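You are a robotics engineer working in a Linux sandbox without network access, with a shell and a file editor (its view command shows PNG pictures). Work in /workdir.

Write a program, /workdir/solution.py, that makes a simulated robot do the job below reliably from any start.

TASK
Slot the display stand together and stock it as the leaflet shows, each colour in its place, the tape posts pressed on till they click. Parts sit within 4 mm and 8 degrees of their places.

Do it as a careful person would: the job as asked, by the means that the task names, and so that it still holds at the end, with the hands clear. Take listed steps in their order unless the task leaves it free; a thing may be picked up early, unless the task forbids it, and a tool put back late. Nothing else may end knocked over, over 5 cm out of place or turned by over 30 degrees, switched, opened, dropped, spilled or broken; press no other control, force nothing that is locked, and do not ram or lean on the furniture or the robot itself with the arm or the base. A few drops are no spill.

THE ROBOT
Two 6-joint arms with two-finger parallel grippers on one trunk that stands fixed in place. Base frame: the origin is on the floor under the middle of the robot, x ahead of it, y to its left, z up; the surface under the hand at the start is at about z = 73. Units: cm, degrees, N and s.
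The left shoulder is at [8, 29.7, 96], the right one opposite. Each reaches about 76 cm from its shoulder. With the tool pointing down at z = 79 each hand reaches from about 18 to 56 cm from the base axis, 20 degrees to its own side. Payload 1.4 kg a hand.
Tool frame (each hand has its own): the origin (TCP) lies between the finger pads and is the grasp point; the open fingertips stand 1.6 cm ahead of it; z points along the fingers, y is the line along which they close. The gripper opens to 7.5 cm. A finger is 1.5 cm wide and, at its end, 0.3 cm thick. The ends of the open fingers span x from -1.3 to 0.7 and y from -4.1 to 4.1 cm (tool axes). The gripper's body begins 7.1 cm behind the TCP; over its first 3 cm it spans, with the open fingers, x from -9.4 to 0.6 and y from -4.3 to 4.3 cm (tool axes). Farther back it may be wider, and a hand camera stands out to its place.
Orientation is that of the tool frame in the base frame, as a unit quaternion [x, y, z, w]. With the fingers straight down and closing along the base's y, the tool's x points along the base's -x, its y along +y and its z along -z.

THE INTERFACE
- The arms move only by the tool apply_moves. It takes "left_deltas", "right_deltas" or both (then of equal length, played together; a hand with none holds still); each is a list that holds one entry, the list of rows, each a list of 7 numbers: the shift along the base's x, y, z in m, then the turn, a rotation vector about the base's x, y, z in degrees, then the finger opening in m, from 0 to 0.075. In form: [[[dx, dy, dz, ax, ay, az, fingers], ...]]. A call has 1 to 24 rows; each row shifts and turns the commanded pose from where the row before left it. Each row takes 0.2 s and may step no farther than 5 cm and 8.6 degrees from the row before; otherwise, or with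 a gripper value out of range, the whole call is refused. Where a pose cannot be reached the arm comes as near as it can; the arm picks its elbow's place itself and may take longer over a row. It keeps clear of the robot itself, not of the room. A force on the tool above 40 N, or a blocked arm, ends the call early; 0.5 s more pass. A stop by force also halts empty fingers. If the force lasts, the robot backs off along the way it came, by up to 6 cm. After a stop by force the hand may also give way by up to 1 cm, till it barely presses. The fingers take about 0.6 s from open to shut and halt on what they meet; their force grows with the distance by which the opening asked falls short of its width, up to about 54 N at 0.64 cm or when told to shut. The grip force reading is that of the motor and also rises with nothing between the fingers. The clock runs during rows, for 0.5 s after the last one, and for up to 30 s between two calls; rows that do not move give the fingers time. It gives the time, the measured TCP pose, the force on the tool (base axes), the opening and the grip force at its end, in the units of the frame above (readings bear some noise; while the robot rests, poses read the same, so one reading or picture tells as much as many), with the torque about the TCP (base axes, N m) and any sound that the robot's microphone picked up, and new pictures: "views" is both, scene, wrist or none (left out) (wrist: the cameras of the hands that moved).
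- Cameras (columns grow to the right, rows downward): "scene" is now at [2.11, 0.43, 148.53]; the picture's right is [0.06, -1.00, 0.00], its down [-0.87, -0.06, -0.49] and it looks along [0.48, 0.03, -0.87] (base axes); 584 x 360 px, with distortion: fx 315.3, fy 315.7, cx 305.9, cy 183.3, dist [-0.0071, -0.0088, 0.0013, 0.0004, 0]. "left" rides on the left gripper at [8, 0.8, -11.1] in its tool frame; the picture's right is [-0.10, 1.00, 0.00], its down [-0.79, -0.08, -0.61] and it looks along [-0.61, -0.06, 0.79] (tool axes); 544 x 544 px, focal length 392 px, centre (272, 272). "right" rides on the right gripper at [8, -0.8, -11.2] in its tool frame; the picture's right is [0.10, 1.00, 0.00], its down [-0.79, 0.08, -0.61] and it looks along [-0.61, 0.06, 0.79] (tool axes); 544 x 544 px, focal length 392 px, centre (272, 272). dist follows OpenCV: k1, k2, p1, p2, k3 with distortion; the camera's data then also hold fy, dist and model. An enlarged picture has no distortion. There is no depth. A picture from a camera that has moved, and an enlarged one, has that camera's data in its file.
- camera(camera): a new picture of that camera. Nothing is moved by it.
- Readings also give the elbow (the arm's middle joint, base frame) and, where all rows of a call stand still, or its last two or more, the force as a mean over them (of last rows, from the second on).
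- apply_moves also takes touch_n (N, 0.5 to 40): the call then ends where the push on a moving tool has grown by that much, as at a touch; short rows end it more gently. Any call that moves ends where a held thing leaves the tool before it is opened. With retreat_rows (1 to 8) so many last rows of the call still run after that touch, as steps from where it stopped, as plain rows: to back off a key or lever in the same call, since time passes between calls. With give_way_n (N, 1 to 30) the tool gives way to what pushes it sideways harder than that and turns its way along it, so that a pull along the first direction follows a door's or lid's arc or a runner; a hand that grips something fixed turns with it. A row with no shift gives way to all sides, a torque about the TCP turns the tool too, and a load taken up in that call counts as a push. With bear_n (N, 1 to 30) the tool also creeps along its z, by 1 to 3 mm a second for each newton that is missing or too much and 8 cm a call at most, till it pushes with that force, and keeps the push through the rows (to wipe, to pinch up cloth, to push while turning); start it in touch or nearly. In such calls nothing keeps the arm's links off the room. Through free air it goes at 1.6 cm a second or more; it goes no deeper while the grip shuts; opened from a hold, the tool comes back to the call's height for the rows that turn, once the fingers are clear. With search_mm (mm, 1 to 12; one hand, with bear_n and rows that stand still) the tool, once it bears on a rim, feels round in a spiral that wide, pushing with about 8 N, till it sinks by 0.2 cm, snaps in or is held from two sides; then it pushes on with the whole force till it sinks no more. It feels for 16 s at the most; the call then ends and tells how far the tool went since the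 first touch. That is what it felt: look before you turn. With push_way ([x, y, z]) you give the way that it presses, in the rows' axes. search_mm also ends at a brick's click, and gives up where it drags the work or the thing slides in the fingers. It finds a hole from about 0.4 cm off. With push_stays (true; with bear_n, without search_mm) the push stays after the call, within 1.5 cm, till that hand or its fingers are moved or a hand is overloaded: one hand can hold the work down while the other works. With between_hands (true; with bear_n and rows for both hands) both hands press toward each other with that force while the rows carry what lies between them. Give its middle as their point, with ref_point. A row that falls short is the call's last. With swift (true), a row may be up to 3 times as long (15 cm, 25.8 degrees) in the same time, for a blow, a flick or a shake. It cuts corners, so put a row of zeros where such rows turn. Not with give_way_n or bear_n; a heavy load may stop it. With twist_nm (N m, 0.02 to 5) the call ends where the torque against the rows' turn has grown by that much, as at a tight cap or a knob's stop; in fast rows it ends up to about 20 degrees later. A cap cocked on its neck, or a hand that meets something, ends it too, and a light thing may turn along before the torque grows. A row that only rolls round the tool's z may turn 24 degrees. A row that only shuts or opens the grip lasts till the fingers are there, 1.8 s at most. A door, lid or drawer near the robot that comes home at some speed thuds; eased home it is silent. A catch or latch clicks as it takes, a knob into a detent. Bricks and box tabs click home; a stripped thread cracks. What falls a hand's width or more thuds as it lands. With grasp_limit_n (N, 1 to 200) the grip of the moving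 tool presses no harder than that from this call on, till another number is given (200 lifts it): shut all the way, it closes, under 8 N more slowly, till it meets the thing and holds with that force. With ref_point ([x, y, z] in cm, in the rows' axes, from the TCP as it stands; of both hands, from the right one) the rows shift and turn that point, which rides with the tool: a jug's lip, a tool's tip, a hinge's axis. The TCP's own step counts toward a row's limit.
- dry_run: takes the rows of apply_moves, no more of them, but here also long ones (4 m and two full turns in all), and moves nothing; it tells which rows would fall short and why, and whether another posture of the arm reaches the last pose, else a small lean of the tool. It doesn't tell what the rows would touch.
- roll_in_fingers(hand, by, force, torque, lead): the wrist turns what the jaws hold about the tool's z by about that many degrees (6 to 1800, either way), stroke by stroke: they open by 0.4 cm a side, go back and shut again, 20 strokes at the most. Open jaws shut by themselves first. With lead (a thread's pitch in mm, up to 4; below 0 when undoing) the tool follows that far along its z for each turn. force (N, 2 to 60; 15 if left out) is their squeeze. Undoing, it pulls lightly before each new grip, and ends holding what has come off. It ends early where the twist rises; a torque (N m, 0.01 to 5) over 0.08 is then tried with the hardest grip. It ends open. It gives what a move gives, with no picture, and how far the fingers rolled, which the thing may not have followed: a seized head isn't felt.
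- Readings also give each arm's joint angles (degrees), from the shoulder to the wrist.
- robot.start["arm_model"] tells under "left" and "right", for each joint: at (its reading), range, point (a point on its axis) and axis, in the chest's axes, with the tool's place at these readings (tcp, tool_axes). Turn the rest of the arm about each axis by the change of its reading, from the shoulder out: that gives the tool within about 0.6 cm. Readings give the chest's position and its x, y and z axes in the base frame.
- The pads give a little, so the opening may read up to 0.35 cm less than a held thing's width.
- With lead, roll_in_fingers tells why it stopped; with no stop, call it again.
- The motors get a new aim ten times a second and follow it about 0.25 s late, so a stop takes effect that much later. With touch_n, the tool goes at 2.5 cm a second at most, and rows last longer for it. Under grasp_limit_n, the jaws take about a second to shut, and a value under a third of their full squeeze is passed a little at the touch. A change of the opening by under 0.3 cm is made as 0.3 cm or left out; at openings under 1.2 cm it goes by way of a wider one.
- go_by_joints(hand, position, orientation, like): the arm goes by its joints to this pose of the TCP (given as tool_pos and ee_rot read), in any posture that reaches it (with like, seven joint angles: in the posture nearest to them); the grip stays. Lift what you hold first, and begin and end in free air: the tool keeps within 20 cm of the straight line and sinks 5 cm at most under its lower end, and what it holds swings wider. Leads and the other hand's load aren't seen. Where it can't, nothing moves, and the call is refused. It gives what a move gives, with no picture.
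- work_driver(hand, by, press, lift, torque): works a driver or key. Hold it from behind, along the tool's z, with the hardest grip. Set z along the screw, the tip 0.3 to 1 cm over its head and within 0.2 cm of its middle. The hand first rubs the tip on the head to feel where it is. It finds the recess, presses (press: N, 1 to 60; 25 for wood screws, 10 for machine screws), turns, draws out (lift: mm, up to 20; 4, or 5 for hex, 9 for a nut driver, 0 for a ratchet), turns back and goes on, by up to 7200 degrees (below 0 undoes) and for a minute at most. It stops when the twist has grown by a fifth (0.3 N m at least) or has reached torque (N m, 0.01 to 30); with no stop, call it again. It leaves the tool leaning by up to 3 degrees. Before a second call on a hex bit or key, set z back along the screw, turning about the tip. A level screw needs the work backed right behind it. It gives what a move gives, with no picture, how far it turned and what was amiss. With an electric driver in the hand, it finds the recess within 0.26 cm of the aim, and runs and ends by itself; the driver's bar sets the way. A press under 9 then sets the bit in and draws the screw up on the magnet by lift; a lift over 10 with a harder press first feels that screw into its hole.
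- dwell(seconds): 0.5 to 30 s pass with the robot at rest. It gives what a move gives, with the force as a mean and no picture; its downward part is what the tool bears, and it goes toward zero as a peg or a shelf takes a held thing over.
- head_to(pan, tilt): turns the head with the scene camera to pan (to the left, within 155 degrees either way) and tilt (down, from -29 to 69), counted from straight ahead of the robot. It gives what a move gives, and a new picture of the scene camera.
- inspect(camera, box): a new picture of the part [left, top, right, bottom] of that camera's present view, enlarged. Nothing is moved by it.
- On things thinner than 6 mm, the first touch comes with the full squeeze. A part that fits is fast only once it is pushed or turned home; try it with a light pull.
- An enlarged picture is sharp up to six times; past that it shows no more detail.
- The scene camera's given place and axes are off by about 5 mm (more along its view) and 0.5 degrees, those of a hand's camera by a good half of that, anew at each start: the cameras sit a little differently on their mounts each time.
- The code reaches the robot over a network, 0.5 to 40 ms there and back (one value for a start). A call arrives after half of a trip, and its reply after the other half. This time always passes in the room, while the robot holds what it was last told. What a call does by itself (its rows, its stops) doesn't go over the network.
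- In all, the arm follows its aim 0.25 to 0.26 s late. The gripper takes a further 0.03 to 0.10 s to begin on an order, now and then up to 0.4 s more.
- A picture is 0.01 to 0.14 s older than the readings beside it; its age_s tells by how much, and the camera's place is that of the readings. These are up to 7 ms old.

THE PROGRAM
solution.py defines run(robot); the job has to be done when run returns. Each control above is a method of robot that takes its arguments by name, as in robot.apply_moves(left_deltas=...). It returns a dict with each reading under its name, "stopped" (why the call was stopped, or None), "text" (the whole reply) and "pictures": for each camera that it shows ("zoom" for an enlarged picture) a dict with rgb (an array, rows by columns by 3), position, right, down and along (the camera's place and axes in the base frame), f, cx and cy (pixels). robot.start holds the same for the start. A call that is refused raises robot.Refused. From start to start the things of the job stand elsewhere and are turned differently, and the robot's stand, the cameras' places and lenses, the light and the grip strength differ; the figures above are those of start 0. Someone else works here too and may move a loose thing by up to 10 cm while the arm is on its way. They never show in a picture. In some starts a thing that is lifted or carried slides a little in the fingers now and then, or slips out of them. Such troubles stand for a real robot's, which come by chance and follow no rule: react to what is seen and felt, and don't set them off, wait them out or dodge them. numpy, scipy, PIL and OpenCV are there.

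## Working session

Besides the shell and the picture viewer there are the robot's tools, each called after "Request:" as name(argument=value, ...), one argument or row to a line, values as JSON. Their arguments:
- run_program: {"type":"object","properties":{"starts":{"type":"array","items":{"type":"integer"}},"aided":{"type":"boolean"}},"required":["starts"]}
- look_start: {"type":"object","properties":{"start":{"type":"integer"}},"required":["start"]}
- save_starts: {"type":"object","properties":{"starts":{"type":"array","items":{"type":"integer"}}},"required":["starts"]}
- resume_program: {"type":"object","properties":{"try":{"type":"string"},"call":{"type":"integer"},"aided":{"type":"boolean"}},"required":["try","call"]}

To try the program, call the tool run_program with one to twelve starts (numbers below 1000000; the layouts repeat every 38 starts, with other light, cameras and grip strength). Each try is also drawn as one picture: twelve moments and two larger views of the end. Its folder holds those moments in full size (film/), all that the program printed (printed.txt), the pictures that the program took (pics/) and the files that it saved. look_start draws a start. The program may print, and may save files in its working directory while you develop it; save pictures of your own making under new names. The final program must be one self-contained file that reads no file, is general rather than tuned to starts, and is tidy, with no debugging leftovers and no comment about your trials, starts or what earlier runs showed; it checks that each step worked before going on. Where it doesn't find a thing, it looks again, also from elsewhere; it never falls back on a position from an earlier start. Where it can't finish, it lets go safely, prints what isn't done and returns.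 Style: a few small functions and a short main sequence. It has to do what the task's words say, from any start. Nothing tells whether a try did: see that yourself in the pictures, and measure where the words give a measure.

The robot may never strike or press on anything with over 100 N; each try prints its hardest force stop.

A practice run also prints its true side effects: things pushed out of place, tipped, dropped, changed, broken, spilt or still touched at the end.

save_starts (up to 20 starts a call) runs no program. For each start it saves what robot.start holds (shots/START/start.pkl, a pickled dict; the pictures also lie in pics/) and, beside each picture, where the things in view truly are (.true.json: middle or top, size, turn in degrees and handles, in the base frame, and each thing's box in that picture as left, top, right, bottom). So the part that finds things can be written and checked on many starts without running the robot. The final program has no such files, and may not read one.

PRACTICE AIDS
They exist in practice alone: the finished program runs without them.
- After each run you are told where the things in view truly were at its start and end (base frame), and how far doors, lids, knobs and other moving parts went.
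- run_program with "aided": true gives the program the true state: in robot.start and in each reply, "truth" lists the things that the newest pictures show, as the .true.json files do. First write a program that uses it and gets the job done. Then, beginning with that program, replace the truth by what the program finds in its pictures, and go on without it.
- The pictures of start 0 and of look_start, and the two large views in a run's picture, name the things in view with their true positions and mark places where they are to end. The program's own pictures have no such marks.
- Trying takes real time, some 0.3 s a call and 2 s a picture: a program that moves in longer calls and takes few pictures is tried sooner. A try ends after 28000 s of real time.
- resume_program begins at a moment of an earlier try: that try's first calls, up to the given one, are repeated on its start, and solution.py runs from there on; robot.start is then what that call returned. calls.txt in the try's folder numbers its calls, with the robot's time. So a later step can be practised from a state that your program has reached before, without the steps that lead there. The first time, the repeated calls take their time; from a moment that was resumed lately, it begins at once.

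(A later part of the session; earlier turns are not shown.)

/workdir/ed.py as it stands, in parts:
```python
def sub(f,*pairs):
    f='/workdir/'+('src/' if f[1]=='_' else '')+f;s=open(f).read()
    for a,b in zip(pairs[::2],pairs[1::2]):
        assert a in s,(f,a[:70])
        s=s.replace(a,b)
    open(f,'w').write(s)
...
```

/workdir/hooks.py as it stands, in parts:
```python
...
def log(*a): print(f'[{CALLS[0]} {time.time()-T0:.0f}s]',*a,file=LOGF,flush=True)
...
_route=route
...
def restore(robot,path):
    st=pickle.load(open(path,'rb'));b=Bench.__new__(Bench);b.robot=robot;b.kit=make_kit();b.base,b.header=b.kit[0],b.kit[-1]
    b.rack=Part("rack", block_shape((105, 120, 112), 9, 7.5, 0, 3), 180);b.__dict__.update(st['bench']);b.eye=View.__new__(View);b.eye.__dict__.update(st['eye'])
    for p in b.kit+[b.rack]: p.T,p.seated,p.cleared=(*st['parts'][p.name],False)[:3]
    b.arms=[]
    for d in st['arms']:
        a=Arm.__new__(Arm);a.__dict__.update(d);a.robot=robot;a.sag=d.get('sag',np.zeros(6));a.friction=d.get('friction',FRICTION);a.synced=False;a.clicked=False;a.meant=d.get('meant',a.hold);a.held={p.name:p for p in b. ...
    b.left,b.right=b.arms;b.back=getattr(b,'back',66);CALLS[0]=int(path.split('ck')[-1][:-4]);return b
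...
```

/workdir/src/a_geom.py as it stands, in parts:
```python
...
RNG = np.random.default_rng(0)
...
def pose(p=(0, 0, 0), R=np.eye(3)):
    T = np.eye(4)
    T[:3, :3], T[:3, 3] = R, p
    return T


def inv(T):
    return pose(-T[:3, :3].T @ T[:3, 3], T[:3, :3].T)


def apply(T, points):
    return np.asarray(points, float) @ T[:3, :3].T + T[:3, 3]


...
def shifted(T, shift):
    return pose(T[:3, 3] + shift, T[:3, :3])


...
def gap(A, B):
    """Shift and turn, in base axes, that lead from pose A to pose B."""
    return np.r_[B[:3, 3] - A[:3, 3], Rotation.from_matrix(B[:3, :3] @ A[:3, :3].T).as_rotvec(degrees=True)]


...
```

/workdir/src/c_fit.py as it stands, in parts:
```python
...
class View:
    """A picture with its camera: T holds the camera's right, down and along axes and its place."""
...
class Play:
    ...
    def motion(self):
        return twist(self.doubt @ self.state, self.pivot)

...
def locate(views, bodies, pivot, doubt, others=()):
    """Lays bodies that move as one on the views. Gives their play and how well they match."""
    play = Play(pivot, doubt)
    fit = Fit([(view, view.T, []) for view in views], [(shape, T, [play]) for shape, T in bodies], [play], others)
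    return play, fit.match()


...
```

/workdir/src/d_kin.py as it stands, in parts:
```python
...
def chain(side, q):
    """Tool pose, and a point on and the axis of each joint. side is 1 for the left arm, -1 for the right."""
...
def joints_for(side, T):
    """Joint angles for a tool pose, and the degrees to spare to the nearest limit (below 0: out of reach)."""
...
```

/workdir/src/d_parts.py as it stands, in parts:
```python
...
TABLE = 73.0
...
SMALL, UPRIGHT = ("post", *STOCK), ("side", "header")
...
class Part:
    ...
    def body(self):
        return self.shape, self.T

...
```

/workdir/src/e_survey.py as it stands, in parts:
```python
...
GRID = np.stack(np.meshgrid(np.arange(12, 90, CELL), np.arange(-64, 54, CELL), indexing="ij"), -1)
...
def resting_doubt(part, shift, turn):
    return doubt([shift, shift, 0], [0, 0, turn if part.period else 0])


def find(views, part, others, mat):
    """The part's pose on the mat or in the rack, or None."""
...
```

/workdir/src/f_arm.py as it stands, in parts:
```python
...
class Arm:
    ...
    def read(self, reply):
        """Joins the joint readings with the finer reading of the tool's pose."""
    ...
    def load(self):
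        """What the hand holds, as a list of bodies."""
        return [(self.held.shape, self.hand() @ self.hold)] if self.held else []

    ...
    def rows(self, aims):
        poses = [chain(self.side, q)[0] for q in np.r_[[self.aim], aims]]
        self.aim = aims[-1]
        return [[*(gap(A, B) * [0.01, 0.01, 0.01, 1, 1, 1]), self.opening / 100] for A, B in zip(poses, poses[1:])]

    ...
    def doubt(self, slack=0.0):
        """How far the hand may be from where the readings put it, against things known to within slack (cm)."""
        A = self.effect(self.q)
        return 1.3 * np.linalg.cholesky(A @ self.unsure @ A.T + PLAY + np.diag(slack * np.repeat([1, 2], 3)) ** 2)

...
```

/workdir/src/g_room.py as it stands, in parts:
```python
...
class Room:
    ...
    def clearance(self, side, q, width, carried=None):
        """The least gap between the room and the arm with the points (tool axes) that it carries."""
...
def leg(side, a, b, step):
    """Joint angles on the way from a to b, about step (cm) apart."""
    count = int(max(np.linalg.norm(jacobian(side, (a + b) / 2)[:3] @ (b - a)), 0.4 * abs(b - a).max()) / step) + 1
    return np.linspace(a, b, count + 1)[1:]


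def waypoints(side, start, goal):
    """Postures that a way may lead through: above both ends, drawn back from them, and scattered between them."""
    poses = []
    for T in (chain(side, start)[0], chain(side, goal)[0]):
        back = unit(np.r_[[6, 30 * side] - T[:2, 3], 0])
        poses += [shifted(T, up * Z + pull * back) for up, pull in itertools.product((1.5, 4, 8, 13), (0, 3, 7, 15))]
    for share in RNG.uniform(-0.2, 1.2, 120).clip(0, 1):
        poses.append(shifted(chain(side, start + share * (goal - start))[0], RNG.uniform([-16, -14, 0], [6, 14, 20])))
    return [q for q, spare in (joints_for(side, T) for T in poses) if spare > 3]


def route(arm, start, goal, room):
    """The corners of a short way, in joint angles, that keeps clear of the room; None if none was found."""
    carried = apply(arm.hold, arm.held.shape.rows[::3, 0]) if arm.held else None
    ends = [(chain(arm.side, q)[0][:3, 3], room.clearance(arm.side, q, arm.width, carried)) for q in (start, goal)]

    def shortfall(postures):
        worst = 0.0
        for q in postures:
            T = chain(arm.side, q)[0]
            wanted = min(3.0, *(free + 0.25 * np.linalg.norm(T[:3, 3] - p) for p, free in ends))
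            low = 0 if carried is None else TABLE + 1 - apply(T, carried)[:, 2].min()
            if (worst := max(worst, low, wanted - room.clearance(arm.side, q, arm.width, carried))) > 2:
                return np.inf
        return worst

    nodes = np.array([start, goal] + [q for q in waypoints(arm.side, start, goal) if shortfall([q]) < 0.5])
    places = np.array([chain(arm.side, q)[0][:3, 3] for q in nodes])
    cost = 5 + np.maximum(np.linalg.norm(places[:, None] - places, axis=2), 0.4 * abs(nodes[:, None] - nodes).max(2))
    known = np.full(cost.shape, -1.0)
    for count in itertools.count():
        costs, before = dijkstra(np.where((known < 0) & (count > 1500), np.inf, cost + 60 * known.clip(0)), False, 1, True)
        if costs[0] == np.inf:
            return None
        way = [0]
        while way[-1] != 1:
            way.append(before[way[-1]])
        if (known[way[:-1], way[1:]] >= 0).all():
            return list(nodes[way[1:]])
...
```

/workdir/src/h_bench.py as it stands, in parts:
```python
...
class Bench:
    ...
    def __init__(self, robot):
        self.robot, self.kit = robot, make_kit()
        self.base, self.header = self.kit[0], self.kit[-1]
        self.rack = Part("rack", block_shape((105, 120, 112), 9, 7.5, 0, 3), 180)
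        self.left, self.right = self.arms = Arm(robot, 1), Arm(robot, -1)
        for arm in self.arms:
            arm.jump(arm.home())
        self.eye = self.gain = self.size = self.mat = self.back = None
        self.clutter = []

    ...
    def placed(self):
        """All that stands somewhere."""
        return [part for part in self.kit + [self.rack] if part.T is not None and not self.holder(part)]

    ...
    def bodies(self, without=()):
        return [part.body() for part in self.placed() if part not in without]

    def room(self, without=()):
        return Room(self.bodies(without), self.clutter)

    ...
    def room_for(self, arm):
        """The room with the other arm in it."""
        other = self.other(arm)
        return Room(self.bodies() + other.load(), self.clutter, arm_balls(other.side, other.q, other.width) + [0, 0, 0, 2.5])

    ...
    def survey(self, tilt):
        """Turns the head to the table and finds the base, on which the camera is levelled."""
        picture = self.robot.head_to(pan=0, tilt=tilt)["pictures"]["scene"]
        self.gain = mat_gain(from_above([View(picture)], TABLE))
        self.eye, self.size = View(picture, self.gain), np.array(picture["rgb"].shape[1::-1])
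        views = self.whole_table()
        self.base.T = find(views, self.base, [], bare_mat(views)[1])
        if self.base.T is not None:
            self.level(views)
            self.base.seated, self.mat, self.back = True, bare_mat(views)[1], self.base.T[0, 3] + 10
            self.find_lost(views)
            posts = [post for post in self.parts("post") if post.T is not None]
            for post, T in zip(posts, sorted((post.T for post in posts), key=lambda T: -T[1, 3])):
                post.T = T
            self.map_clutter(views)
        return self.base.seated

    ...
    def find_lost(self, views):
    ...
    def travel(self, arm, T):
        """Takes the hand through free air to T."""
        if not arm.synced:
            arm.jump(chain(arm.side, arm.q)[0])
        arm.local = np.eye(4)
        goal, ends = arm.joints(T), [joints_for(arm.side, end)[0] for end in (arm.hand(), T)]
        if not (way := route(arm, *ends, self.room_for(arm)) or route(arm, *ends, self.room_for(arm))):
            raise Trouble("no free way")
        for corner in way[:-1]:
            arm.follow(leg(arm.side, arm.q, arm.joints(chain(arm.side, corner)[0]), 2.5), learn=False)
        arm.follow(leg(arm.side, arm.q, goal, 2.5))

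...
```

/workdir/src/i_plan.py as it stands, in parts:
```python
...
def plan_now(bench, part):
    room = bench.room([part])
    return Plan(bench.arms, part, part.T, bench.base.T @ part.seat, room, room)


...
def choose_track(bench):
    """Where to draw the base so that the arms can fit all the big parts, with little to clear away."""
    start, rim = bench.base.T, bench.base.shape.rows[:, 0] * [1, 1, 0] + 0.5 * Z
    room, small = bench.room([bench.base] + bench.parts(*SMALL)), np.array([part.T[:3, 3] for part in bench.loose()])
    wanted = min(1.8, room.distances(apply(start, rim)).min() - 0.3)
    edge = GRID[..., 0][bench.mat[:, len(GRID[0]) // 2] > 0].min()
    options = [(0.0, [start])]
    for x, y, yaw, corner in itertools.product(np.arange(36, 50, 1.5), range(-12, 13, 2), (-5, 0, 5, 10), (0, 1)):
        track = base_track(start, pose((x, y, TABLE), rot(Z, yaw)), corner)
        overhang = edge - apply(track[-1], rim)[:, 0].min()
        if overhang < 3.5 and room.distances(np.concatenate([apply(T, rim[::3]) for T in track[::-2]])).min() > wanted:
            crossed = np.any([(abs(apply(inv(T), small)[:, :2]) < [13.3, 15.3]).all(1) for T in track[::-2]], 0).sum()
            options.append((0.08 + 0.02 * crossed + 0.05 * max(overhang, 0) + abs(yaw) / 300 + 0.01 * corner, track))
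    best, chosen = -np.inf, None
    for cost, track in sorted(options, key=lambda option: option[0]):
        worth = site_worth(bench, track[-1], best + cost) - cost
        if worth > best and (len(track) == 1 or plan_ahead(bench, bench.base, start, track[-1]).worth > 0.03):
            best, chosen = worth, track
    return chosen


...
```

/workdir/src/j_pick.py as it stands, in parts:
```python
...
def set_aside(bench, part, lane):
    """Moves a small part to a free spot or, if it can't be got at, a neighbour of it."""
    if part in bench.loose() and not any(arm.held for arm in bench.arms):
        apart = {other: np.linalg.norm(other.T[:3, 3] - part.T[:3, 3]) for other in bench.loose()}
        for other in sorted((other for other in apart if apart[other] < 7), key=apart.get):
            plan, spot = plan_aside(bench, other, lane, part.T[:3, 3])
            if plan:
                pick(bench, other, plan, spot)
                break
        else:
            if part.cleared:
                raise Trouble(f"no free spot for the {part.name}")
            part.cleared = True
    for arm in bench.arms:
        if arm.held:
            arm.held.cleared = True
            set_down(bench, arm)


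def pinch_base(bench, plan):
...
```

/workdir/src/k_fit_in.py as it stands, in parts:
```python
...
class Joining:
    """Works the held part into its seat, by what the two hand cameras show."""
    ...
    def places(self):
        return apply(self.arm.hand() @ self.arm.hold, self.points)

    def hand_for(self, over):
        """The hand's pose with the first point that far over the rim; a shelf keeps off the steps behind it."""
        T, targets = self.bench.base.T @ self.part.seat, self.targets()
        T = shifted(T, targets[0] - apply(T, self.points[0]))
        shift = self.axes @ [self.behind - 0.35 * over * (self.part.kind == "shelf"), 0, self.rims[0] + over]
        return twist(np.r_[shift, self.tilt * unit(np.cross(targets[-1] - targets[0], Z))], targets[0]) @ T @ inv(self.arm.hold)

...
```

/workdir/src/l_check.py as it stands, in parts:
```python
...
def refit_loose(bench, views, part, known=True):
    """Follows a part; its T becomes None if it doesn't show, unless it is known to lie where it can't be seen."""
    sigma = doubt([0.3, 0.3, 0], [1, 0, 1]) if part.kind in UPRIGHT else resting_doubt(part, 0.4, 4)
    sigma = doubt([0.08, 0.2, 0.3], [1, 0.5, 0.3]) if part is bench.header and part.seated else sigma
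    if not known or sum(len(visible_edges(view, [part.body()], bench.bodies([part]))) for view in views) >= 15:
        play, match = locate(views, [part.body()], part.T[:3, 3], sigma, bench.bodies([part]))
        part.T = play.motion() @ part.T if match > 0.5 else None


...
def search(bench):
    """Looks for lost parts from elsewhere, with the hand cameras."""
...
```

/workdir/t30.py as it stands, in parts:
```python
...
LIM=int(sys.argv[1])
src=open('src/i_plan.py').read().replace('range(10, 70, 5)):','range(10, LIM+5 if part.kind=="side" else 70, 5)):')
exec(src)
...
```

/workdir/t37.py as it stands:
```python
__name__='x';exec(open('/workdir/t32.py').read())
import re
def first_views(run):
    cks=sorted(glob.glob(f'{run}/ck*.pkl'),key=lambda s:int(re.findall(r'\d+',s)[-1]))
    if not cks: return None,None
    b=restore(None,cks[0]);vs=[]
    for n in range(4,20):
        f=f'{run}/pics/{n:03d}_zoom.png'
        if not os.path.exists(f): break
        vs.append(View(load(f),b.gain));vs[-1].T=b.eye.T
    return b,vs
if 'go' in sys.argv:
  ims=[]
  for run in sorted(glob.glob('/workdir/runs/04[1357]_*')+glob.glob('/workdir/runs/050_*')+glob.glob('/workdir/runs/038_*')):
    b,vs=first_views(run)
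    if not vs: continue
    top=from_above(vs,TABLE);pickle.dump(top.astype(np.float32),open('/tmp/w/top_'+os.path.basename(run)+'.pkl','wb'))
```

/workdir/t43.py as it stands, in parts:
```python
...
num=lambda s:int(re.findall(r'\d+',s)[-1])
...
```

```bash
cd /workdir; sed -n 135,290p src/c_fit.py; cat t32.py | cut -c1-260; cat hooks.py | cut -c1-330
```

```text
        rows = rows[~shape.hides(apply(inv(T), eye), apply(inv(T), rows[:, :3] + 0.06 * rows[:, 10:13]))]
    return rows


def edge_normals(view, rows):
    """Each edge point's pixel, the ways along and across the edge, and the pixels across for a cm along each axis."""
    point = rows[:, :3]
    at = view.pixels(point)
    along = unit(view.pixels(point + 0.01 * rows[:, 3:6]) - at)
    across = along[:, ::-1] * [1, -1]
    across *= np.where(((view.pixels(point + 0.01 * rows[:, 6:9]) - at) * across).sum(1) < 0, -1, 1)[:, None]
    push = np.stack([((view.pixels(point + 0.01 * axis) - at) * across).sum(1) * 100 for axis in (X, Y, Z)], 1)
    return at, along, across, push


def edge_search(view, rows, reach):
    """Looks across each expected edge. Gives, for each pixel of the way, the worth and the offset of an edge there."""
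    at, along, across, _ = edge_normals(view, rows)
    steps = np.arange(-reach - 3, reach + 4)
    line = at[:, None] + steps[:, None] * across[:, None]
    left, mid, right = (view.sample(view.smooth, line + s * along[:, None]) for s in (-1.5, 0, 1.5))
    colour = (left + mid + right) / 3
    change = np.linalg.norm(colour[:, 2:] - colour[:, :-2], axis=2)
    before, peak, after = change[:, 1:-3], change[:, 2:-2], change[:, 3:-1]
    askew = np.linalg.norm(left - right, axis=2)[:, 3:-3] / 1.5
    contrast = peak / (np.linalg.norm(colour[:, 3:-3], axis=2) + 40)
    worth = ((peak > before) & (peak >= after)) * contrast ** 2 / (contrast ** 2 + 0.05 ** 2)
    worth *= np.exp(-(askew / (0.55 * peak + 1e-6)) ** 2) * (peak > 4)
    alike = np.exp(-(1 - (unit(colour) * rows[:, None, 13:16]).sum(2)) / 0.018)
    worth *= 0.2 + 0.8 * alike[:, 6:] * np.where(rows[:, 9:10] > 0, np.sqrt(alike[:, :-6]), 1)
    worth *= view.sample(view.free, line[:, 3:-3])
    offset = steps[3:-3] + 0.5 * (before - after) / np.minimum(before - 2 * peak + after, -1e-6)
    return worth.astype(np.float32), np.where(worth > 0, offset, 0).astype(np.float32)


def settle(slope, worth, offset, guesses, widths, start):
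    """Draws each guess to the edges near it, with a narrowing window. Gives guesses, scores and information."""
    reach, index = worth.shape[1] // 2, np.arange(len(slope))
    share = min(1, 12 * max(slope.shape[1], 5) / len(slope))
    for width in widths:
        kernel = np.exp(-0.5 * (np.arange(-int(3 * width), int(3 * width) + 1) / width) ** 2)[None].astype(np.float32)
        mass, moment = (cv2.filter2D(a, -1, kernel, borderType=cv2.BORDER_CONSTANT) for a in (worth, worth * offset))
        for _ in range(3):
            column = np.rint(guesses @ slope.T + reach).astype(int).clip(0, 2 * reach)
            near = mass[index, column].clip(0)
            weight = near / (near + 0.3) * share / (0.4 * width) ** 2
            facts = (weight[:, None] * slope.T) @ slope + np.eye(slope.shape[1])
            pull = (weight * moment[index, column] / (near + 1e-6)) @ slope - start
            guesses = np.linalg.solve(facts, pull[..., None])[..., 0]
    return guesses, near.clip(max=1).sum(1) * share - 0.35 * ((guesses + start) ** 2).sum(1), facts


def best_guess(slope, worth, offset, start):
    """Tries many poses within the doubt and keeps the one that meets the most edges."""
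    reach = worth.shape[1] // 2
    width = max(2.0, reach / 12)
    spread = cv2.GaussianBlur(worth, (6 * int(width) + 1, 1), width).clip(max=0.4 / width)
    guesses = RNG.normal(size=(2500, slope.shape[1])) * RNG.uniform(0.3, 1.4, (2500, 1)) - start
    some = RNG.permutation(len(slope))[:300]
    column = np.rint(guesses @ slope[some].T + reach).astype(int).clip(0, 2 * reach)
    guesses = np.r_[guesses[np.argsort(-spread[some, column].sum(1))[:50]], [0 * start]]
    guesses, scores, _ = settle(slope, worth, offset, guesses, np.geomspace(1.3 * width, 1.3, 4), start)
    return guesses[scores.argmax()]


class Play:
    """A way in which things may lie otherwise than thought: doubt holds a twist about pivot for each sigma."""

    def __init__(self, pivot, doubt, motion=np.eye(4)):
        self.pivot, self.doubt, self.spread = pivot, doubt, doubt @ doubt.T
        self.state = np.linalg.lstsq(doubt, gap(pose(pivot), motion @ pose(pivot)), rcond=None)[0]

    def motion(self):
        return twist(self.doubt @ self.state, self.pivot)

    def slope(self, points, push):
        return np.c_[push, np.radians(np.cross(points - self.pivot, push))] @ self.doubt


def moved(T, plays):
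    for play in plays:
        T = play.motion() @ T
    return T


class Fit:
    """Sets the plays so that the bodies, as (shape, pose, plays), lie on the views, as (view, pose, plays)."""

    def __init__(self, views, bodies, plays, others=()):
        self.views, self.bodies, self.plays, self.others = views, bodies, plays, others
        self.hits, self.owners = np.zeros(0, bool), np.zeros(0, int)
        for first in (True, False):
            for play in plays:
                self.search(play, first)
        for reach, widths in ((10, (2.0, 1.2)), (6, (1.0,)), (6, (1.0,))):
            self.refine(reach, widths)

    def expected(self):
        """For each view, the edges that should show in it, and the pixels by which each play moves them."""
        bodies = [(shape, moved(T, plays)) for shape, T, plays in self.bodies]
        for view, T, camera in self.views:
            view.T = moved(T, camera)
            rows = visible_edges(view, bodies, self.others)
            if len(rows) > 3:
                push, owner = edge_normals(view, rows)[3], rows[:, -1].astype(int)
                signs = [np.array([(play in plays) - (play in camera) for _, _, plays in self.bodies]) for play in self.plays]
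                yield view, rows, [play.slope(rows[:, :3], push) * sign[owner, None] for play, sign in zip(self.plays, signs)]

    def search(self, play, first):
        """Searches one play widely; the first time by those edges only that the later plays move less."""
        number, seen = self.plays.index(play), []
        for view, rows, slopes in self.expected():
            sizes = [np.linalg.norm(slope, axis=1) for slope in slopes[number:None if first else number + 1]]
            use = sizes[0] > 0.8 * np.max(sizes, 0)
            if use.any():
                seen.append((view, rows[use], slopes[number][use]))
        if sum(len(rows) for _, rows, _ in seen) >= 12:
            slope = np.concatenate([slope for _, _, slope in seen])
            reach = int(np.clip(np.percentile(np.linalg.norm(slope, axis=1), 85) * (3 if first else 1.5), 10, 110))
            worth, offset = map(np.concatenate, zip(*(edge_search(view, rows, reach) for view, rows, _ in seen)))
            play.state = play.state + best_guess(slope, worth, offset, play.state)

    def refine(self, reach, widths):
        found = [(np.hstack(slopes), *edge_search(view, rows, reach), rows[:, -1],
                  view.f / np.linalg.norm(rows[:, :3] - view.T[:3, 3], axis=1)) for view, rows, slopes in self.expected()]
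        if found:
            slope, worth, offset, self.owners, scale = map(np.concatenate, zip(*found))
            state = np.concatenate([play.state for play in self.plays])
            step, _, facts = settle(slope, worth, offset, 0 * state[None], widths, state)
            near = abs(offset - (slope @ step[0])[:, None]) < (0.06 * scale).clip(1.3)[:, None]
            self.hits = (worth * near).max(1) > 0.25
            ends, spread = np.cumsum([len(play.state) for play in self.plays]), np.linalg.inv(facts[0])
            for play, end in zip(self.plays, ends):
                own = slice(end - len(play.state), end)
                play.state, play.spread = play.state + step[0, own], play.doubt @ spread[own, own] @ play.doubt.T

    def match(self, *numbers):
        """The share of the expected edges that were found, of these bodies or of all."""
        hits = self.hits[np.isin(self.owners, numbers)] if numbers else self.hits
        return hits.sum() / max(len(hits), 20)


def locate(views, bodies, pivot, doubt, others=()):
    """Lays bodies that move as one on the views. Gives their play and how well they match."""
    play = Play(pivot, doubt)
    fit = Fit([(view, view.T, []) for view in views], [(shape, T, [play]) for shape, T in bodies], [play], others)
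    return play, fit.match()


def doubt(shift, turn):
    """Independent doubts about a pose: cm along and degrees about the base axes."""
    sigma = np.r_[np.ones(3) * shift, np.ones(3) * turn]
    return np.diag(sigma)[:, sigma > 0]
import os;os.makedirs('/tmp/w',exist_ok=True);os.chdir('/tmp/w')
exec(open('/workdir/hooks.py').read())
def topmap(b,run,S=None,moves=()):
    vs=[View(load(f),b.gain) for f in sorted(glob.glob(f'/workdir/runs/{run}/pics/*zoom.png'))[:6]]
    for v in vs: v.T=b.eye.T
    im=from_above(vs,TABLE).clip(0,255).astype(np.uint8)[::-1,::-1];k=2;im=cv2.resize(im,None,fx=k,fy=k)
    px=lambda p:tuple(int(v) for v in ((np.array(GRID.shape[:2])-1-(np.array(p)[:2]-GRID[0,0])/CELL)*k)[::-1])
    im[cv2.resize(b.clutter[0][0][::-1,::-1],im.shape[1::-1])<.1]//=2
    for p in b.placed():
        if p.kind in SMALL: cv2.circle(im,px(p.T[:3,3]),int(p.high[0]*4*k),(255,255,255),1);cv2.putText(im,p.name[:2]+p.kind[0],px(p.T[:3,3]+[2,-2,0]),0,.35,(255,255,255))
        else: cv2.polylines(im,[np.array([px(q) for q in apply(p.T,corners(p.low,p.high)[[0,2,6,4]])])],True,(255,255,255),1)
    if S is not None: cv2.polylines(im,[np.array([px(q) for q in apply(S,corners(b.base.low,b.base.high)[[0,2,6,4]])])],True,(255,0,0),1)
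    for a,c in moves: cv2.arrowedLine(im,px(a),px(c),(255,255,0),1,tipLength=.1)
    for x in range(20,90,10): cv2.putText(im,str(x),px((x,52)),0,.35,(255,255,255))
    for y in range(-60,51,10): cv2.putText(im,str(y),px((13,y)),0,.35,(255,255,255))
    return im
if __name__=='__main__':
    ims=[topmap(restore(None,f'/workdir/runs/{r}/ck{c}.pkl'),r) for r,c in(('050_start52',208),('050_start46',781))]
    Image.fromarray(np.vstack(ims)).save('/workdir/o.png')
# development hooks: log + overlay pictures (never part of the final program)
exec(compile(open('/workdir/dev.py').read(),'dev','exec'))
import os,traceback
os.makedirs('fit',exist_ok=True)
TEXT=open('text.txt','w');LOGF=open('log.txt','w');NFIT=[0];T0=time.time();CALLS=[0];SAVE=[True];LAST={}
def log(*a): print(f'[{CALLS[0]} {time.time()-T0:.0f}s]',*a,file=LOGF,flush=True)
class Spy:
    def __init__(s,r): s.r=r;s.start=r.start;s.Refused=r.Refused
    def __getattr__(s,n):
        def f(**k):
            CALLS[0]+=1;r=getattr(s.r,n)(**k);LAST['r']=r
            print(CALLS[0],n,{a:(np.array(b).round(4).tolist() if 'deltas' in a else b) for a,b in k.items()},'\n',r['text'],file=TEXT,flush=True)
            if r.get('truth'): LAST['truth']=r['truth']
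            if r.get('stopped'): log('STOP',n,r['stopped'])
            for l in r['text'].split('\n'):
                if any(w in l for w in('sound','heard','click','thud')): log('SOUND',l)
            return r
        return f
_Fit=Fit
class Fit(_Fit):
    def __init__(s,views,bodies,plays,others=()):
        t=time.time();_Fit.__init__(s,views,bodies,plays,others);who=sys._getframe(1).f_code.co_name
        if who in('locate','lay_on'): who=sys._getframe(2).f_code.co_name
        if who in('find','refit_loose'): return
        NFIT[0]+=1;LAST['fit']=NFIT[0],s
        log(f'  fit{NFIT[0]} {who} {time.time()-t:.1f}s m={s.match():.2f} m0={s.match(0):.2f} n={len(s.hits)}',*[p.doubt@p.state for p in plays])
        if SAVE[0] and views:
            ims=[draw(v,[(a,moved(T,p)) for a,T,p in bodies],others) for v,_,_ in views]
            if who=='gauge': ims=[np.pad(i,((0,544-len(i)),(0,0),(0,0))) for i in ims]
            elif len(ims)>2: ims=sorted(ims,key=lambda i:-(i==(0,255,255)).all(2).sum())[:2]
            Image.fromarray(np.hstack(ims)).save(f'fit/{NFIT[0]:03d}.jpg',quality=88)
        if who=='gauge' and os.path.exists('/workdir/KEEP'):
            j=sys._getframe(2).f_locals['self']
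            pickle.dump(([{k:(x.clip(0,255).astype(np.uint8) if k=='rgb' else x) for k,x in v.__dict__.items() if k!='smooth'} for v,_,_ in views],j.part.name,moved(*bodies[0][1:]),{p.name:p.T for p in j.bench.placed()}),open(f'fit/{NFIT[0]:03d}.pkl','wb'))
def safe(f,*a,**k):
    try: return f(*a,**k)
    except Exception as e: return f'hook error {e!r}'
def traced(owner,name,show=lambda *a,**k:''):
    f=getattr(owner,name) if not isinstance(owner,dict) else owner[name]
    def g(*a,**k):
        log('>',name,*[getattr(x,'name','') for x in a if hasattr(x,'name')])
        try: r=f(*a,**k)
        except Trouble as e: log('!',name,'Trouble',e);raise
        t=safe(show,r,*a,**k)
        if t!='': log('<',name,t)
        return r
    if isinstance(owner,dict): owner[name]=g
    else: setattr(owner,name,g)
traced(Arm,'find_fingertips',lambda r,a:(r,a.mount[:3,3]))
_route=route
def route(arm,start,goal,room):
    t=time.time();w=_route(arm,start,goal,room);log('  route',arm.name,[chain(arm.side,q)[0][:3,3].round(0).tolist() for q in w or ()],f'{time.time()-t:.1f}s');return w
def showg(r,j):
    P=j.arm.hand()@j.arm.hold;return f"#{LAST['fit'][0]} m{LAST['fit'][1].match():.2f} {r.round(2).tolist()} rot {gap(j.bench.base.T@j.part.seat,P)[3:].round(1)} slid {gap(np.eye(4),j.arm.hold@inv(j.arm.meant))[[0,2,4]].round(1)} "+' '.join(f"{h.name}{gap(j.bench.base.T@h.seat,h.T)[[2,3,4]].round(1)}" for h in set(j.hosts) if h.
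def quiet(owner,name,show):
    f=getattr(owner,name)
    def g(*a,**k):
        n=CALLS[0];r=f(*a,**k);log('<',name,CALLS[0]-n,safe(show,r,*a,**k));return r
    setattr(owner,name,g)
quiet(Joining,'gauge',showg)
quiet(Joining,'aim',lambda r,j,*a:(j.places()-j.targets()).round(2).tolist())
quiet(Joining,'bear_down',lambda r,j,e,f:f'F={f:.1f} '+str((j.places()-j.targets()).round(2).tolist()))
quiet(Arm,'reach',lambda r,a,T,*w:gap(a.hand(),T).round(2))
for n in('search','press_home','fit_in','set_aside','draw_base','pinch_base','back_off','mount'): traced(globals(),n)
traced(globals(),'pick',lambda r,b,p,pl,*a:f'{pl.arm.name} worth {pl.worth:.2f} lean {np.degrees(np.arccos(-pl.grasp[2,2])):.0f} width {pl.arm.width}')
traced(globals(),'choose_track',lambda r,b:f'{r[0][:2,3]}->{r[-1][:2,3]} {yaw_of(r[-1]):.0f}')
_look_round=look_round
def look_round(b):
    old={p:p.T for p in b.kit};was=[p for p in b.kit if p.seated];t=time.time()
    try: _look_round(b)
    except Trouble as e: log('! look_round',e);raise
    safe(lambda:None);checkpoint(b);log('look',f'{time.time()-t:.0f}s',safe(changes,b,old,was))
def changes(b,old,was):
    ch=[f'{p.name} '+('found '+str(p.T[:3,3]) if old[p] is None else str(gap(old[p],p.T)[[0,1,5]].round(1))) for p in b.kit if p.T is not None and not b.holder(p) and (p is b.base or not p.seated) and (old[p] is None or np.linalg.norm(gap(old[p],p.T)[:2])>.25)]
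    ch+=[f'OFF {p.name} {g.round(1)}' for p in b.parts('side','shelf') if p.seated for g in [gap(b.base.T@p.seat,p.T)] if abs(g*[1,.3,1,.04,.2,.2]).max()>.2];ch+=[f'LOST {p.name}' for p in b.kit if p.T is None]+[f'UNSEATED {p.name}' for p in was if not p.seated]+[f'stock {max([np.linalg.norm(gap(mates(b,p)[0][1].T@inv(mates(b,p)
def checkpoint(b):
    st=dict(parts={p.name:(p.T,p.seated,p.cleared) for p in b.kit+[b.rack]},arms=[{k:(v.name if k=='held' and v else v) for k,v in a.__dict__.items() if k!='robot'} for a in b.arms],
            bench={k:v for k,v in b.__dict__.items() if k not in('robot','kit','base','header','rack','left','right','arms','eye')},eye=b.eye.__dict__)
    pickle.dump(st,open(f'ck{CALLS[0]}.pkl','wb'))
def restore(robot,path):
    st=pickle.load(open(path,'rb'));b=Bench.__new__(Bench);b.robot=robot;b.kit=make_kit();b.base,b.header=b.kit[0],b.kit[-1]
    b.rack=Part("rack", block_shape((105, 120, 112), 9, 7.5, 0, 3), 180);b.__dict__.update(st['bench']);b.eye=View.__new__(View);b.eye.__dict__.update(st['eye'])
    for p in b.kit+[b.rack]: p.T,p.seated,p.cleared=(*st['parts'][p.name],False)[:3]
    b.arms=[]
    for d in st['arms']:
        a=Arm.__new__(Arm);a.__dict__.update(d);a.robot=robot;a.sag=d.get('sag',np.zeros(6));a.friction=d.get('friction',FRICTION);a.synced=False;a.clicked=False;a.meant=d.get('meant',a.hold);a.held={p.name:p for p in b.kit}.get(a.held);b.arms.append(a)
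    b.left,b.right=b.arms;b.back=getattr(b,'back',66);CALLS[0]=int(path.split('ck')[-1][:-4]);return b
_go=Arm.go
def go_(a,T,step=0.8,learn=True):
    _go(a,T,step,learn)
    if step==0.1: log('< aim nudge',gap(T,a.hand()).round(2),'w',a.width)
Arm.go=go_

quiet(type('G',(),{'__getattr__':lambda s,n:globals()[n],'__setattr__':lambda s,n,v:globals().__setitem__(n,v)})(),'confirm',lambda r,b,w,p:f"{p.name} #{LAST['fit'][0]} m{LAST['fit'][1].match():.2f} {(LAST['fit'][1].plays[0].doubt@LAST['fit'][1].plays[0].state).round(2)} {'' if p.seated else 'UNSEATED'}")
```

```bash
cd /workdir; grep "\] look .*base \[" runs/05[0-5]_*/log.txt runs/04[3-9]_*/log.txt | python3 -c "
import sys,re,numpy as np
for l in sys.stdin:
    m=re.search(r'base \[([-\d. ]+)\]',l);v=np.array(m[1].split(),float)
    if np.hypot(*v[:2])>1: print(l.strip()[:130])"; grep "\] look .*shelf \[" runs/05[0-5]_*/log.txt  | python3 -c "
import sys,re,numpy as np
for l in sys.stdin:
    for m in re.finditer(r'shelf \[([-\d. ]+)\]',l):
      v=np.array(m[1].split(),float)
      if len(v)==3 and np.hypot(*v[:2])>.5: print(l.strip()[:130])"
```

```text
runs/045_start26/log.txt:[1216 1661s] look 17s base [ 1.9  3.9 17.6] stock 0.20
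runs/045_start26/log.txt:[1362 1891s] look 16s base [-3.5  4.9 -0.3] OFF pink shelf [-0.  -0.1  0.2  1.  -2.1  0.3] OFF yellow she
runs/045_start33/log.txt:[1360 1808s] look 20s base [ 3.3 -4.3  7.5] stock 0.09
runs/045_start35/log.txt:[730 1000s] look 12s base [ 1.4  3.  13.3] OFF yellow shelf [ 0.6  0.5  0.1  0.1  0.3 -0.4] LOST right po
runs/046_start28/log.txt:[358 278s] look 10s base [-0.4  1.7  3.1] white shelf [0.5 2.4 3.1] pink shelf [0.7 2.5 3.1] yellow shelf
runs/046_start28/log.txt:[370 297s] look 13s base [-1.8  4.5  5.8] white shelf [-0.5  5.9  5.8] pink shelf [-0.1  6.2  5.8] yellow
runs/047_start28/log.txt:[1161 1401s] look 15s base [  3.3   3.5 -10.6] LOST red jar LOST gold jar LOST blue jar UNSEATED red jar 
runs/050_start40/log.txt:[377 472s] look 9s pink shelf [-1.2  5.1 -2.8] stock 0.00
runs/055_start213/log.txt:[180 229s] look 7s white shelf [0.4 1.  0.3] middle post [ 0.5 -0.3  0. ] stock 0.00
runs/055_start213/log.txt:[211 254s] look 9s base [ 0.3 -0.2 -1. ] white shelf [-5.6  0.4  0. ] stock 0.00
```

```bash
cd /workdir; cat > t47.py <<'E'
__name__='x';exec(open('/workdir/t43.py').read())
def views_at(run,ck,k):
    """k-th group of zoom pictures"""
    b=restore(None,f'{run}/ck{ck}.pkl');fs=sorted(glob.glob(run+'/pics/*.png'),key=num);groups=[[]]
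    for f in fs:
        if 'zoom' in f and json.load(open(f[:-3]+'json'))['position'][2]>140:
            if groups[-1] and num(f)!=num(groups[-1][-1])+1: groups.append([])
            groups[-1].append(f)
    g=min(groups,key=lambda g:abs(num(g[-1])-k));vs=[View(load(f),b.gain) for f in g]
    for v in vs: v.T=b.eye.T
    return b,vs,[num(f) for f in g]
import json
if 'go' in sys.argv[1:] or 'm' in sys.argv:
  b,vs,ns=views_at('/workdir/runs/055_start213',158,196);print(ns)
  for p in b.placed():
    if not p.seated and p is not b.rack:
        sigma = doubt([0.3, 0.3, 0], [1, 0, 1]) if p.kind in UPRIGHT else resting_doubt(p, 0.4, 4)
        play,m=locate(vs,[p.body()],p.T[:3,3],sigma,b.bodies([p]));print(p.name,round(m,2),(play.doubt@play.state).round(1)[[0,1,5]],end='; ')
  p=b.kit[3];p.T=None;T=find(vs,p,b.placed(),b.mat);print(T[:3,3],locate(vs,[(p.shape,T)],T[:3,3],resting_doubt(p,.4,4),b.bodies())[1])
E
python3 t47.py m
```

```text
[184, 185, 186, 187]
right side 0.82 [-0. -0. -0.]; left side 0.85 [ 0. -0. -0.]; white shelf 0.88 [-0.  0.  0.]; pink shelf 0.98 [-0.  0.  0.]; yellow shelf 0.65 [-0. -0. -0.]; left post 0.86 [-0. -0.  0.]; middle post 0.84 [-0. -0.  0.]; right post 0.82 [-0.  0.  0.]; teal roll 0.97 [-0. -0.  0.]; pink roll 0.84 [-0. -0.  0.]; purple roll 0.99 [0. 0. 0.]; red jar 0.93 [ 0. -0.  0.]; gold jar 0.89 [ 0. -0.  0.]; green jar 0.88 [-0. -0.  0.]; blue jar 0.94 [-0. -0.  0.]; orange stamp 0.69 [ 0. -0.  0.]; black stamp 0.89 [-0. -0.  0.]; teal stamp 0.85 [ 0. -0. -0.]; header 0.91 [-0.  0.  0.]; [ 53.47 -30.75  73.  ] 0.8785211267605634
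```

```bash
cd /workdir; sed -i 's/158,196)/158,212)/' t47.py; python3 t47.py m
```

```text
[208, 209, 210, 211]
right side 0.83 [-0. -0. -0.]; left side 0.85 [0. 0. 0.]; white shelf 0.5 [0.4 1.  0.3]; pink shelf 0.98 [ 0. -0.  0.]; yellow shelf 0.64 [ 0.  0. -0.]; left post 0.88 [ 0. -0.  0.]; middle post 0.0 [-0.1 -0.   0. ]; right post 0.82 [-0. -0.  0.]; teal roll 0.97 [ 0. -0.  0.]; pink roll 0.87 [-0.  0.  0.]; purple roll 0.98 [-0. -0.  0.]; red jar 0.94 [0. 0. 0.]; gold jar 0.89 [-0. -0.  0.]; green jar 0.89 [ 0. -0.  0.]; blue jar 0.95 [-0. -0.  0.]; orange stamp 0.7 [ 0.  0. -0.]; black stamp 0.88 [ 0.  -0.   0.1]; teal stamp 0.87 [-0.   0.   0.5]; header 0.92 [ 0.  0. -0.]; [ 48.28 -29.35  73.  ] 0.854
```

```bash
cd /workdir; cat ed.py; python3 - <<'E'
from ed import *
sub('l_check.py','''        part.T = play.motion() @ part.T if match > 0.5 else None
''','''        shift = np.linalg.norm(gap(part.T, play.motion() @ part.T)[:3])
        part.T = play.motion() @ part.T if match > 0.5 + 0.15 * min(shift, 1) else None
''')
sub('g_room.py','RNG.uniform([-16, -14, 0], [6, 14, 20])','RNG.triangular([-20, -16, 0], [-3, 0, 2], [9, 16, 26])',
'''def route(arm, start, goal, room):
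    """The corners of a short way, in joint angles, that keeps clear of the room; None if none was found."""
''','''def route(arm, start, goal, room, front):
    """The corners of a short way, in joint angles, that keeps clear of the room; None if none was found.

    A load is rather carried low, and well behind the table's front.
    """
''','''    known = np.full(cost.shape, -1.0)
''','''    if arm.held:
        exposed = (places[:, 2] - TABLE) / 24 + (front + 13 - places[:, 0]).clip(0) / 8
        cost *= exposed[:, None] + exposed
    known = np.full(cost.shape, -1.0)
''')
sub('h_bench.py','''        if not (way := route(arm, *ends, self.room_for(arm)) or route(arm, *ends, self.room_for(arm))):
''','''        if not (way := next(filter(None, (route(arm, *ends, self.room_for(arm), self.front) for _ in range(3))), None)):
''','self.mat = self.back = None','self.mat = self.front = self.back = None',
'''            self.find_lost(views)
            posts =''','''            self.front = GRID[..., 0][self.mat[:, len(GRID[0]) // 2] > 0].min()
            self.find_lost(views)
            posts =''')
sub('i_plan.py','''    edge = GRID[..., 0][bench.mat[:, len(GRID[0]) // 2] > 0].min()
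''','','overhang = edge -','overhang = bench.front -')
s=open('hooks.py').read()
s=s.replace("def route(arm,start,goal,room):\n    t=time.time();w=_route(arm,start,goal,room)","def route(arm,start,goal,room,front):\n    t=time.time();w=_route(arm,start,goal,room,front)").replace("b.back=getattr(b,'back',66);","b.back=getattr(b,'back',66);b.front=GRID[...,0][b.mat[:,len(GRID[0])//2]>0].min();")
open('hooks.py','w').write(s)
E
cat > t48.py <<'E'
__name__='x';exec(open('/workdir/t47.py').read())
import multiprocessing as mp
def job(run):
    out=[]
    L=open(run+'/log.txt').read()
    for name in('right side','white shelf','pink shelf','yellow shelf','header'):
        m=re.search(r'\[(\d+) \d+s\] > mount '+name,L)
        if not m or not os.path.exists(f'{run}/ck{m[1]}.pkl'): continue
        b=restore(None,f'{run}/ck{m[1]}.pkl');p=[q for q in b.kit if q.name==name][0]
        if p.T is None: continue
        pl=plan_now(b,p);a=pl.arm;G=p.T@pl.turn_start@pl.grasp;a.held=p;a.meant=a.hold=inv(pl.turn_goal@pl.grasp);a.width=p.width
        q0=joints_for(a.side,shifted(G,5*Z))[0];q1=joints_for(a.side,Joining(b,a).hand_for(2))[0];room=b.room_for(a);t=time.time()
        w=_route(a,q0,q1,room,b.front)
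        if not w: out.append((name,np.nan,np.nan,np.nan,np.nan,np.nan));continue
        t=time.time()-t;path=np.concatenate([leg(a.side,x,y,1) for x,y in zip([q0]+w,w)]);P=np.array([chain(a.side,q)[0][:3,3] for q in path]);car=apply(a.hold,p.shape.rows[::3,0])
        out.append((name,P[:,2].max()-TABLE,P[:,2].mean()-TABLE,P[:,0].min()-b.front,np.sort([room.clearance(a.side,q,a.width,car) for q in path[6:-6]])[0],t))
    return out
R=sum(mp.Pool(4).map(job,sorted(glob.glob('/workdir/runs/05[25]_*'))),[])
for n in('right side','white shelf','pink shelf','yellow shelf','header'):
    A=np.array([r[1:] for r in R if r[0]==n]);print(n,len(A),'fail',np.isnan(A[:,0]).sum(),'mean[maxh,meanh,edge,clear,t]',np.nanmean(A,0).round(1),'worst',np.nanmax(A[:,0]).round(1),np.nanmin(A[:,2]).round(1),np.nanmin(A[:,3]).round(1))
E
python3 t48.py; cp src/g_room.py /tmp/g_new.py; sed -i 's/^    if arm.held:$/    if 0:/; s/RNG.triangular(\[-20, -16, 0\], \[-3, 0, 2\], \[9, 16, 26\])/RNG.uniform([-16, -14, 0], [6, 14, 20])/' src/g_room.py; python3 t48.py; cp /tmp/g_new.py src/g_room.py
```

```text
def sub(f,*pairs):
    f='/workdir/'+('src/' if f[1]=='_' else '')+f;s=open(f).read()
    for a,b in zip(pairs[::2],pairs[1::2]):
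        assert a in s,(f,a[:70])
        s=s.replace(a,b)
    open(f,'w').write(s)
def between(f,a,b,new):
    f='/workdir/'+('src/' if f[1]=='_' else '')+f;s=open(f).read();i=s.index(a);j=s.index(b,i+1) if b else len(s);open(f,'w').write(s[:i]+new+s[j:])Traceback (most recent call last):
  File "/workdir/t48.py", line 18, in <module>
    R=sum(mp.Pool(4).map(job,sorted(glob.glob('/workdir/runs/05[25]_*'))),[])
          ~~~~~~~~~~~~~~^^^^^^^^^^^^^^^^^^^^^^^^^^^^^^^^^^^^^^^^^^^^^^^^^
    return self._map_async(func, iterable, mapstar, chunksize).get()
           ~~~~~~~~~~~~~~~~~~~~~~~~~~~~~~~~~~~~~~~~~~~~~~~~~~~~~~~^^
    raise self._value
    put(task)
    ~~~^^^^^^
    self._send_bytes(_ForkingPickler.dumps(obj))
                     ~~~~~~~~~~~~~~~~~~~~~^^^^^
    cls(buf, protocol).dump(obj)
    ~~~~~~~~~~~~~~~~~~~~~~~^^^^^
_pickle.PicklingError: Can't pickle <function job at 0x7ff5d8d937e0>: import of module 'x' failed
Traceback (most recent call last):
  File "/workdir/t48.py", line 18, in <module>
    R=sum(mp.Pool(4).map(job,sorted(glob.glob('/workdir/runs/05[25]_*'))),[])
          ~~~~~~~~~~~~~~^^^^^^^^^^^^^^^^^^^^^^^^^^^^^^^^^^^^^^^^^^^^^^^^^
_pickle.PicklingError: Can't pickle <function job at 0x7f54172937e0>: import of module 'x' failed
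```

```bash
cd /workdir; nproc; sed -i "s/^import multiprocessing as mp/import multiprocessing as mp;__name__='__main__'/" t48.py; export OMP_NUM_THREADS=1 OPENBLAS_NUM_THREADS=1; python3 t48.py; cp src/g_room.py /tmp/g_new.py; sed -i 's/^    if arm.held:$/    if 0:/; s/RNG.triangular(\[-20, -16, 0\], \[-3, 0, 2\], \[9, 16, 26\])/RNG.uniform([-16, -14, 0], [6, 14, 20])/' src/g_room.py; python3 t48.py; cp /tmp/g_new.py src/g_room.py; grep -n "exposed\|triang" src/g_room.py
```

```text
2
right side 18 fail 0 mean[maxh,meanh,edge,clear,t] [16.3 13.8 13.   3.2  2.8] worst 18.2 9.1 3.0
white shelf 18 fail 0 mean[maxh,meanh,edge,clear,t] [22.9 16.2  6.   3.1 12.9] worst 30.3 1.5 2.4
pink shelf 18 fail 0 mean[maxh,meanh,edge,clear,t] [23.8 17.5 10.1  3.1 11.5] worst 28.9 5.6 2.5
yellow shelf 18 fail 0 mean[maxh,meanh,edge,clear,t] [28.3 20.3 13.   2.7  8.8] worst 32.6 10.6 2.1
header 18 fail 0 mean[maxh,meanh,edge,clear,t] [30.7 23.3 20.3  3.2  4. ] worst 34.1 14.9 2.1
right side 18 fail 0 mean[maxh,meanh,edge,clear,t] [19.3 15.2 13.1  3.8  2.4] worst 22.8 9.1 3.0
white shelf 18 fail 0 mean[maxh,meanh,edge,clear,t] [19.3 14.6  3.3  3.2  6.2] worst 24.5 -2.1 2.8
pink shelf 18 fail 0 mean[maxh,meanh,edge,clear,t] [20.5 16.2  6.3  3.4  5.2] worst 26.5 -1.6 2.9
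yellow shelf 18 fail 0 mean[maxh,meanh,edge,clear,t] [26.2 19.9  9.4  2.9  6.1] worst 29.2 -0.1 2.4
header 18 fail 0 mean[maxh,meanh,edge,clear,t] [31.8 24.7 19.   3.6  2.2] worst 35.2 13.7 2.9
74:        poses.append(shifted(chain(side, start + share * (goal - start))[0], RNG.triangular([-20, -16, 0], [-3, 0, 2], [9, 16, 26])))
100:        exposed = (places[:, 2] - TABLE) / 24 + (front + 13 - places[:, 0]).clip(0) / 8
101:        cost *= exposed[:, None] + exposed
```

```bash
cd /workdir; python3 - <<'E'
from ed import *
sub('g_room.py','''    for share in RNG.uniform(-0.2, 1.2, 120).clip(0, 1):
        poses.append(shifted(chain(side, start + share * (goal - start))[0], RNG.triangular([-20, -16, 0], [-3, 0, 2], [9, 16, 26])))
''','''    for share, turned in RNG.uniform(-0.2, 1.2, (160, 2)).clip(0, 1):
        place, axes = (chain(side, start + part * (goal - start))[0] for part in (share, max(share, turned)))
        poses.append(pose(place[:3, 3] + RNG.triangular([-18, -15, 0], [-3, 0, 3], [8, 15, 25]), axes[:3, :3]))
''')
E
sed -i "s/05\[25\]_\*/055_*/; s/Pool(4)/Pool(2)/" t48.py; export OMP_NUM_THREADS=1 OPENBLAS_NUM_THREADS=1; python3 t48.py; grep -h "route right" runs/055_start21[0-5]/log.txt | awk 'length>75' | cut -c1-120 | head -24
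```

```text
right side 8 fail 0 mean[maxh,meanh,edge,clear,t] [16.3 14.2 15.4  3.3  2.1] worst 18.7 10.9 3.0
white shelf 8 fail 0 mean[maxh,meanh,edge,clear,t] [20.5 14.6  8.1  3.   5.2] worst 26.5 4.2 2.2
pink shelf 8 fail 0 mean[maxh,meanh,edge,clear,t] [19.8 15.  11.2  3.3  4.5] worst 26.0 8.1 2.9
yellow shelf 8 fail 0 mean[maxh,meanh,edge,clear,t] [26.2 19.2 12.8  2.6  4.4] worst 30.4 10.9 2.2
header 8 fail 0 mean[maxh,meanh,edge,clear,t] [31.7 23.3 21.1  3.2  2.5] worst 34.5 14.4 1.8
[301 330s]   route right [[40.0, -21.0, 93.0], [39.0, -2.0, 84.0], [39.0, -2.0, 82.0]] 1.9s
[353 376s]   route right [[43.0, -25.0, 93.0], [39.0, -5.0, 90.0], [45.0, -1.0, 86.0]] 3.3s
[403 427s]   route right [[55.0, -20.0, 85.0], [54.0, -17.0, 101.0], [47.0, -2.0, 97.0], [50.0, -1.0, 89.0]] 5.3s
[279 340s]   route right [[31.0, -16.0, 90.0], [34.0, 3.0, 84.0], [34.0, 3.0, 82.0]] 2.6s
[376 429s]   route right [[42.0, -14.0, 83.0], [33.0, -16.0, 91.0], [43.0, 2.0, 91.0], [45.0, 4.0, 89.0]] 4.9s
[524 579s]   route right [[46.0, -27.0, 86.0], [43.0, -2.0, 92.0], [46.0, -1.0, 91.0]] 2.0s
[680 728s]   route right [[26.0, 3.0, 81.0], [40.0, -5.0, 94.0], [46.0, -0.0, 92.0]] 1.0s
[779 826s]   route right [[29.0, 11.0, 89.0], [37.0, 4.0, 88.0], [39.0, 6.0, 87.0]] 2.1s
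[991 1063s]   route right [[31.0, 1.0, 89.0], [36.0, -3.0, 88.0], [35.0, -2.0, 83.0]] 3.5s
[251 306s]   route right [[38.0, -20.0, 88.0], [32.0, -9.0, 95.0], [37.0, 2.0, 82.0]] 2.3s
[311 359s]   route right [[39.0, -25.0, 84.0], [31.0, -12.0, 95.0], [43.0, 2.0, 86.0]] 2.8s
[363 406s]   route right [[37.0, -17.0, 97.0], [41.0, -4.0, 95.0], [48.0, 3.0, 89.0]] 3.5s
[818 882s]   route right [[36.0, 11.0, 93.0], [40.0, 3.0, 91.0], [42.0, 5.0, 87.0]] 2.0s
[320 353s]   route right [[37.0, -28.0, 90.0], [38.0, -7.0, 84.0], [40.0, -5.0, 82.0]] 4.2s
[383 411s]   route right [[41.0, -23.0, 94.0], [45.0, -5.0, 87.0], [45.0, -5.0, 86.0]] 1.2s
[442 458s]   route right [[42.0, -29.0, 90.0], [39.0, -17.0, 95.0], [51.0, -5.0, 89.0]] 1.6s
[899 866s]   route right [[40.0, 3.0, 91.0], [43.0, -4.0, 91.0], [45.0, -3.0, 87.0]] 2.4s
[1163 1124s]   route right [[36.0, 11.0, 84.0], [35.0, -5.0, 90.0], [41.0, -10.0, 83.0]] 1.8s
[380 393s]   route right [[40.0, -28.0, 91.0], [38.0, -7.0, 84.0], [40.0, -6.0, 82.0]] 1.4s
[443 445s]   route right [[42.0, -24.0, 95.0], [45.0, -5.0, 87.0], [45.0, -5.0, 86.0]] 2.3s
[495 497s]   route right [[40.0, -24.0, 92.0], [38.0, -14.0, 100.0], [51.0, -6.0, 89.0]] 6.3s
[879 871s]   route right [[39.0, 2.0, 91.0], [43.0, -5.0, 91.0], [45.0, -3.0, 87.0]] 1.2s
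[405 429s]   route right [[44.0, -25.0, 93.0], [40.0, -7.0, 84.0], [40.0, -7.0, 82.0]] 4.5s
[482 491s]   route right [[49.0, -37.0, 87.0], [42.0, -26.0, 90.0], [43.0, -8.0, 87.0], [46.0, -7.0, 86.0]] 3.9s
```

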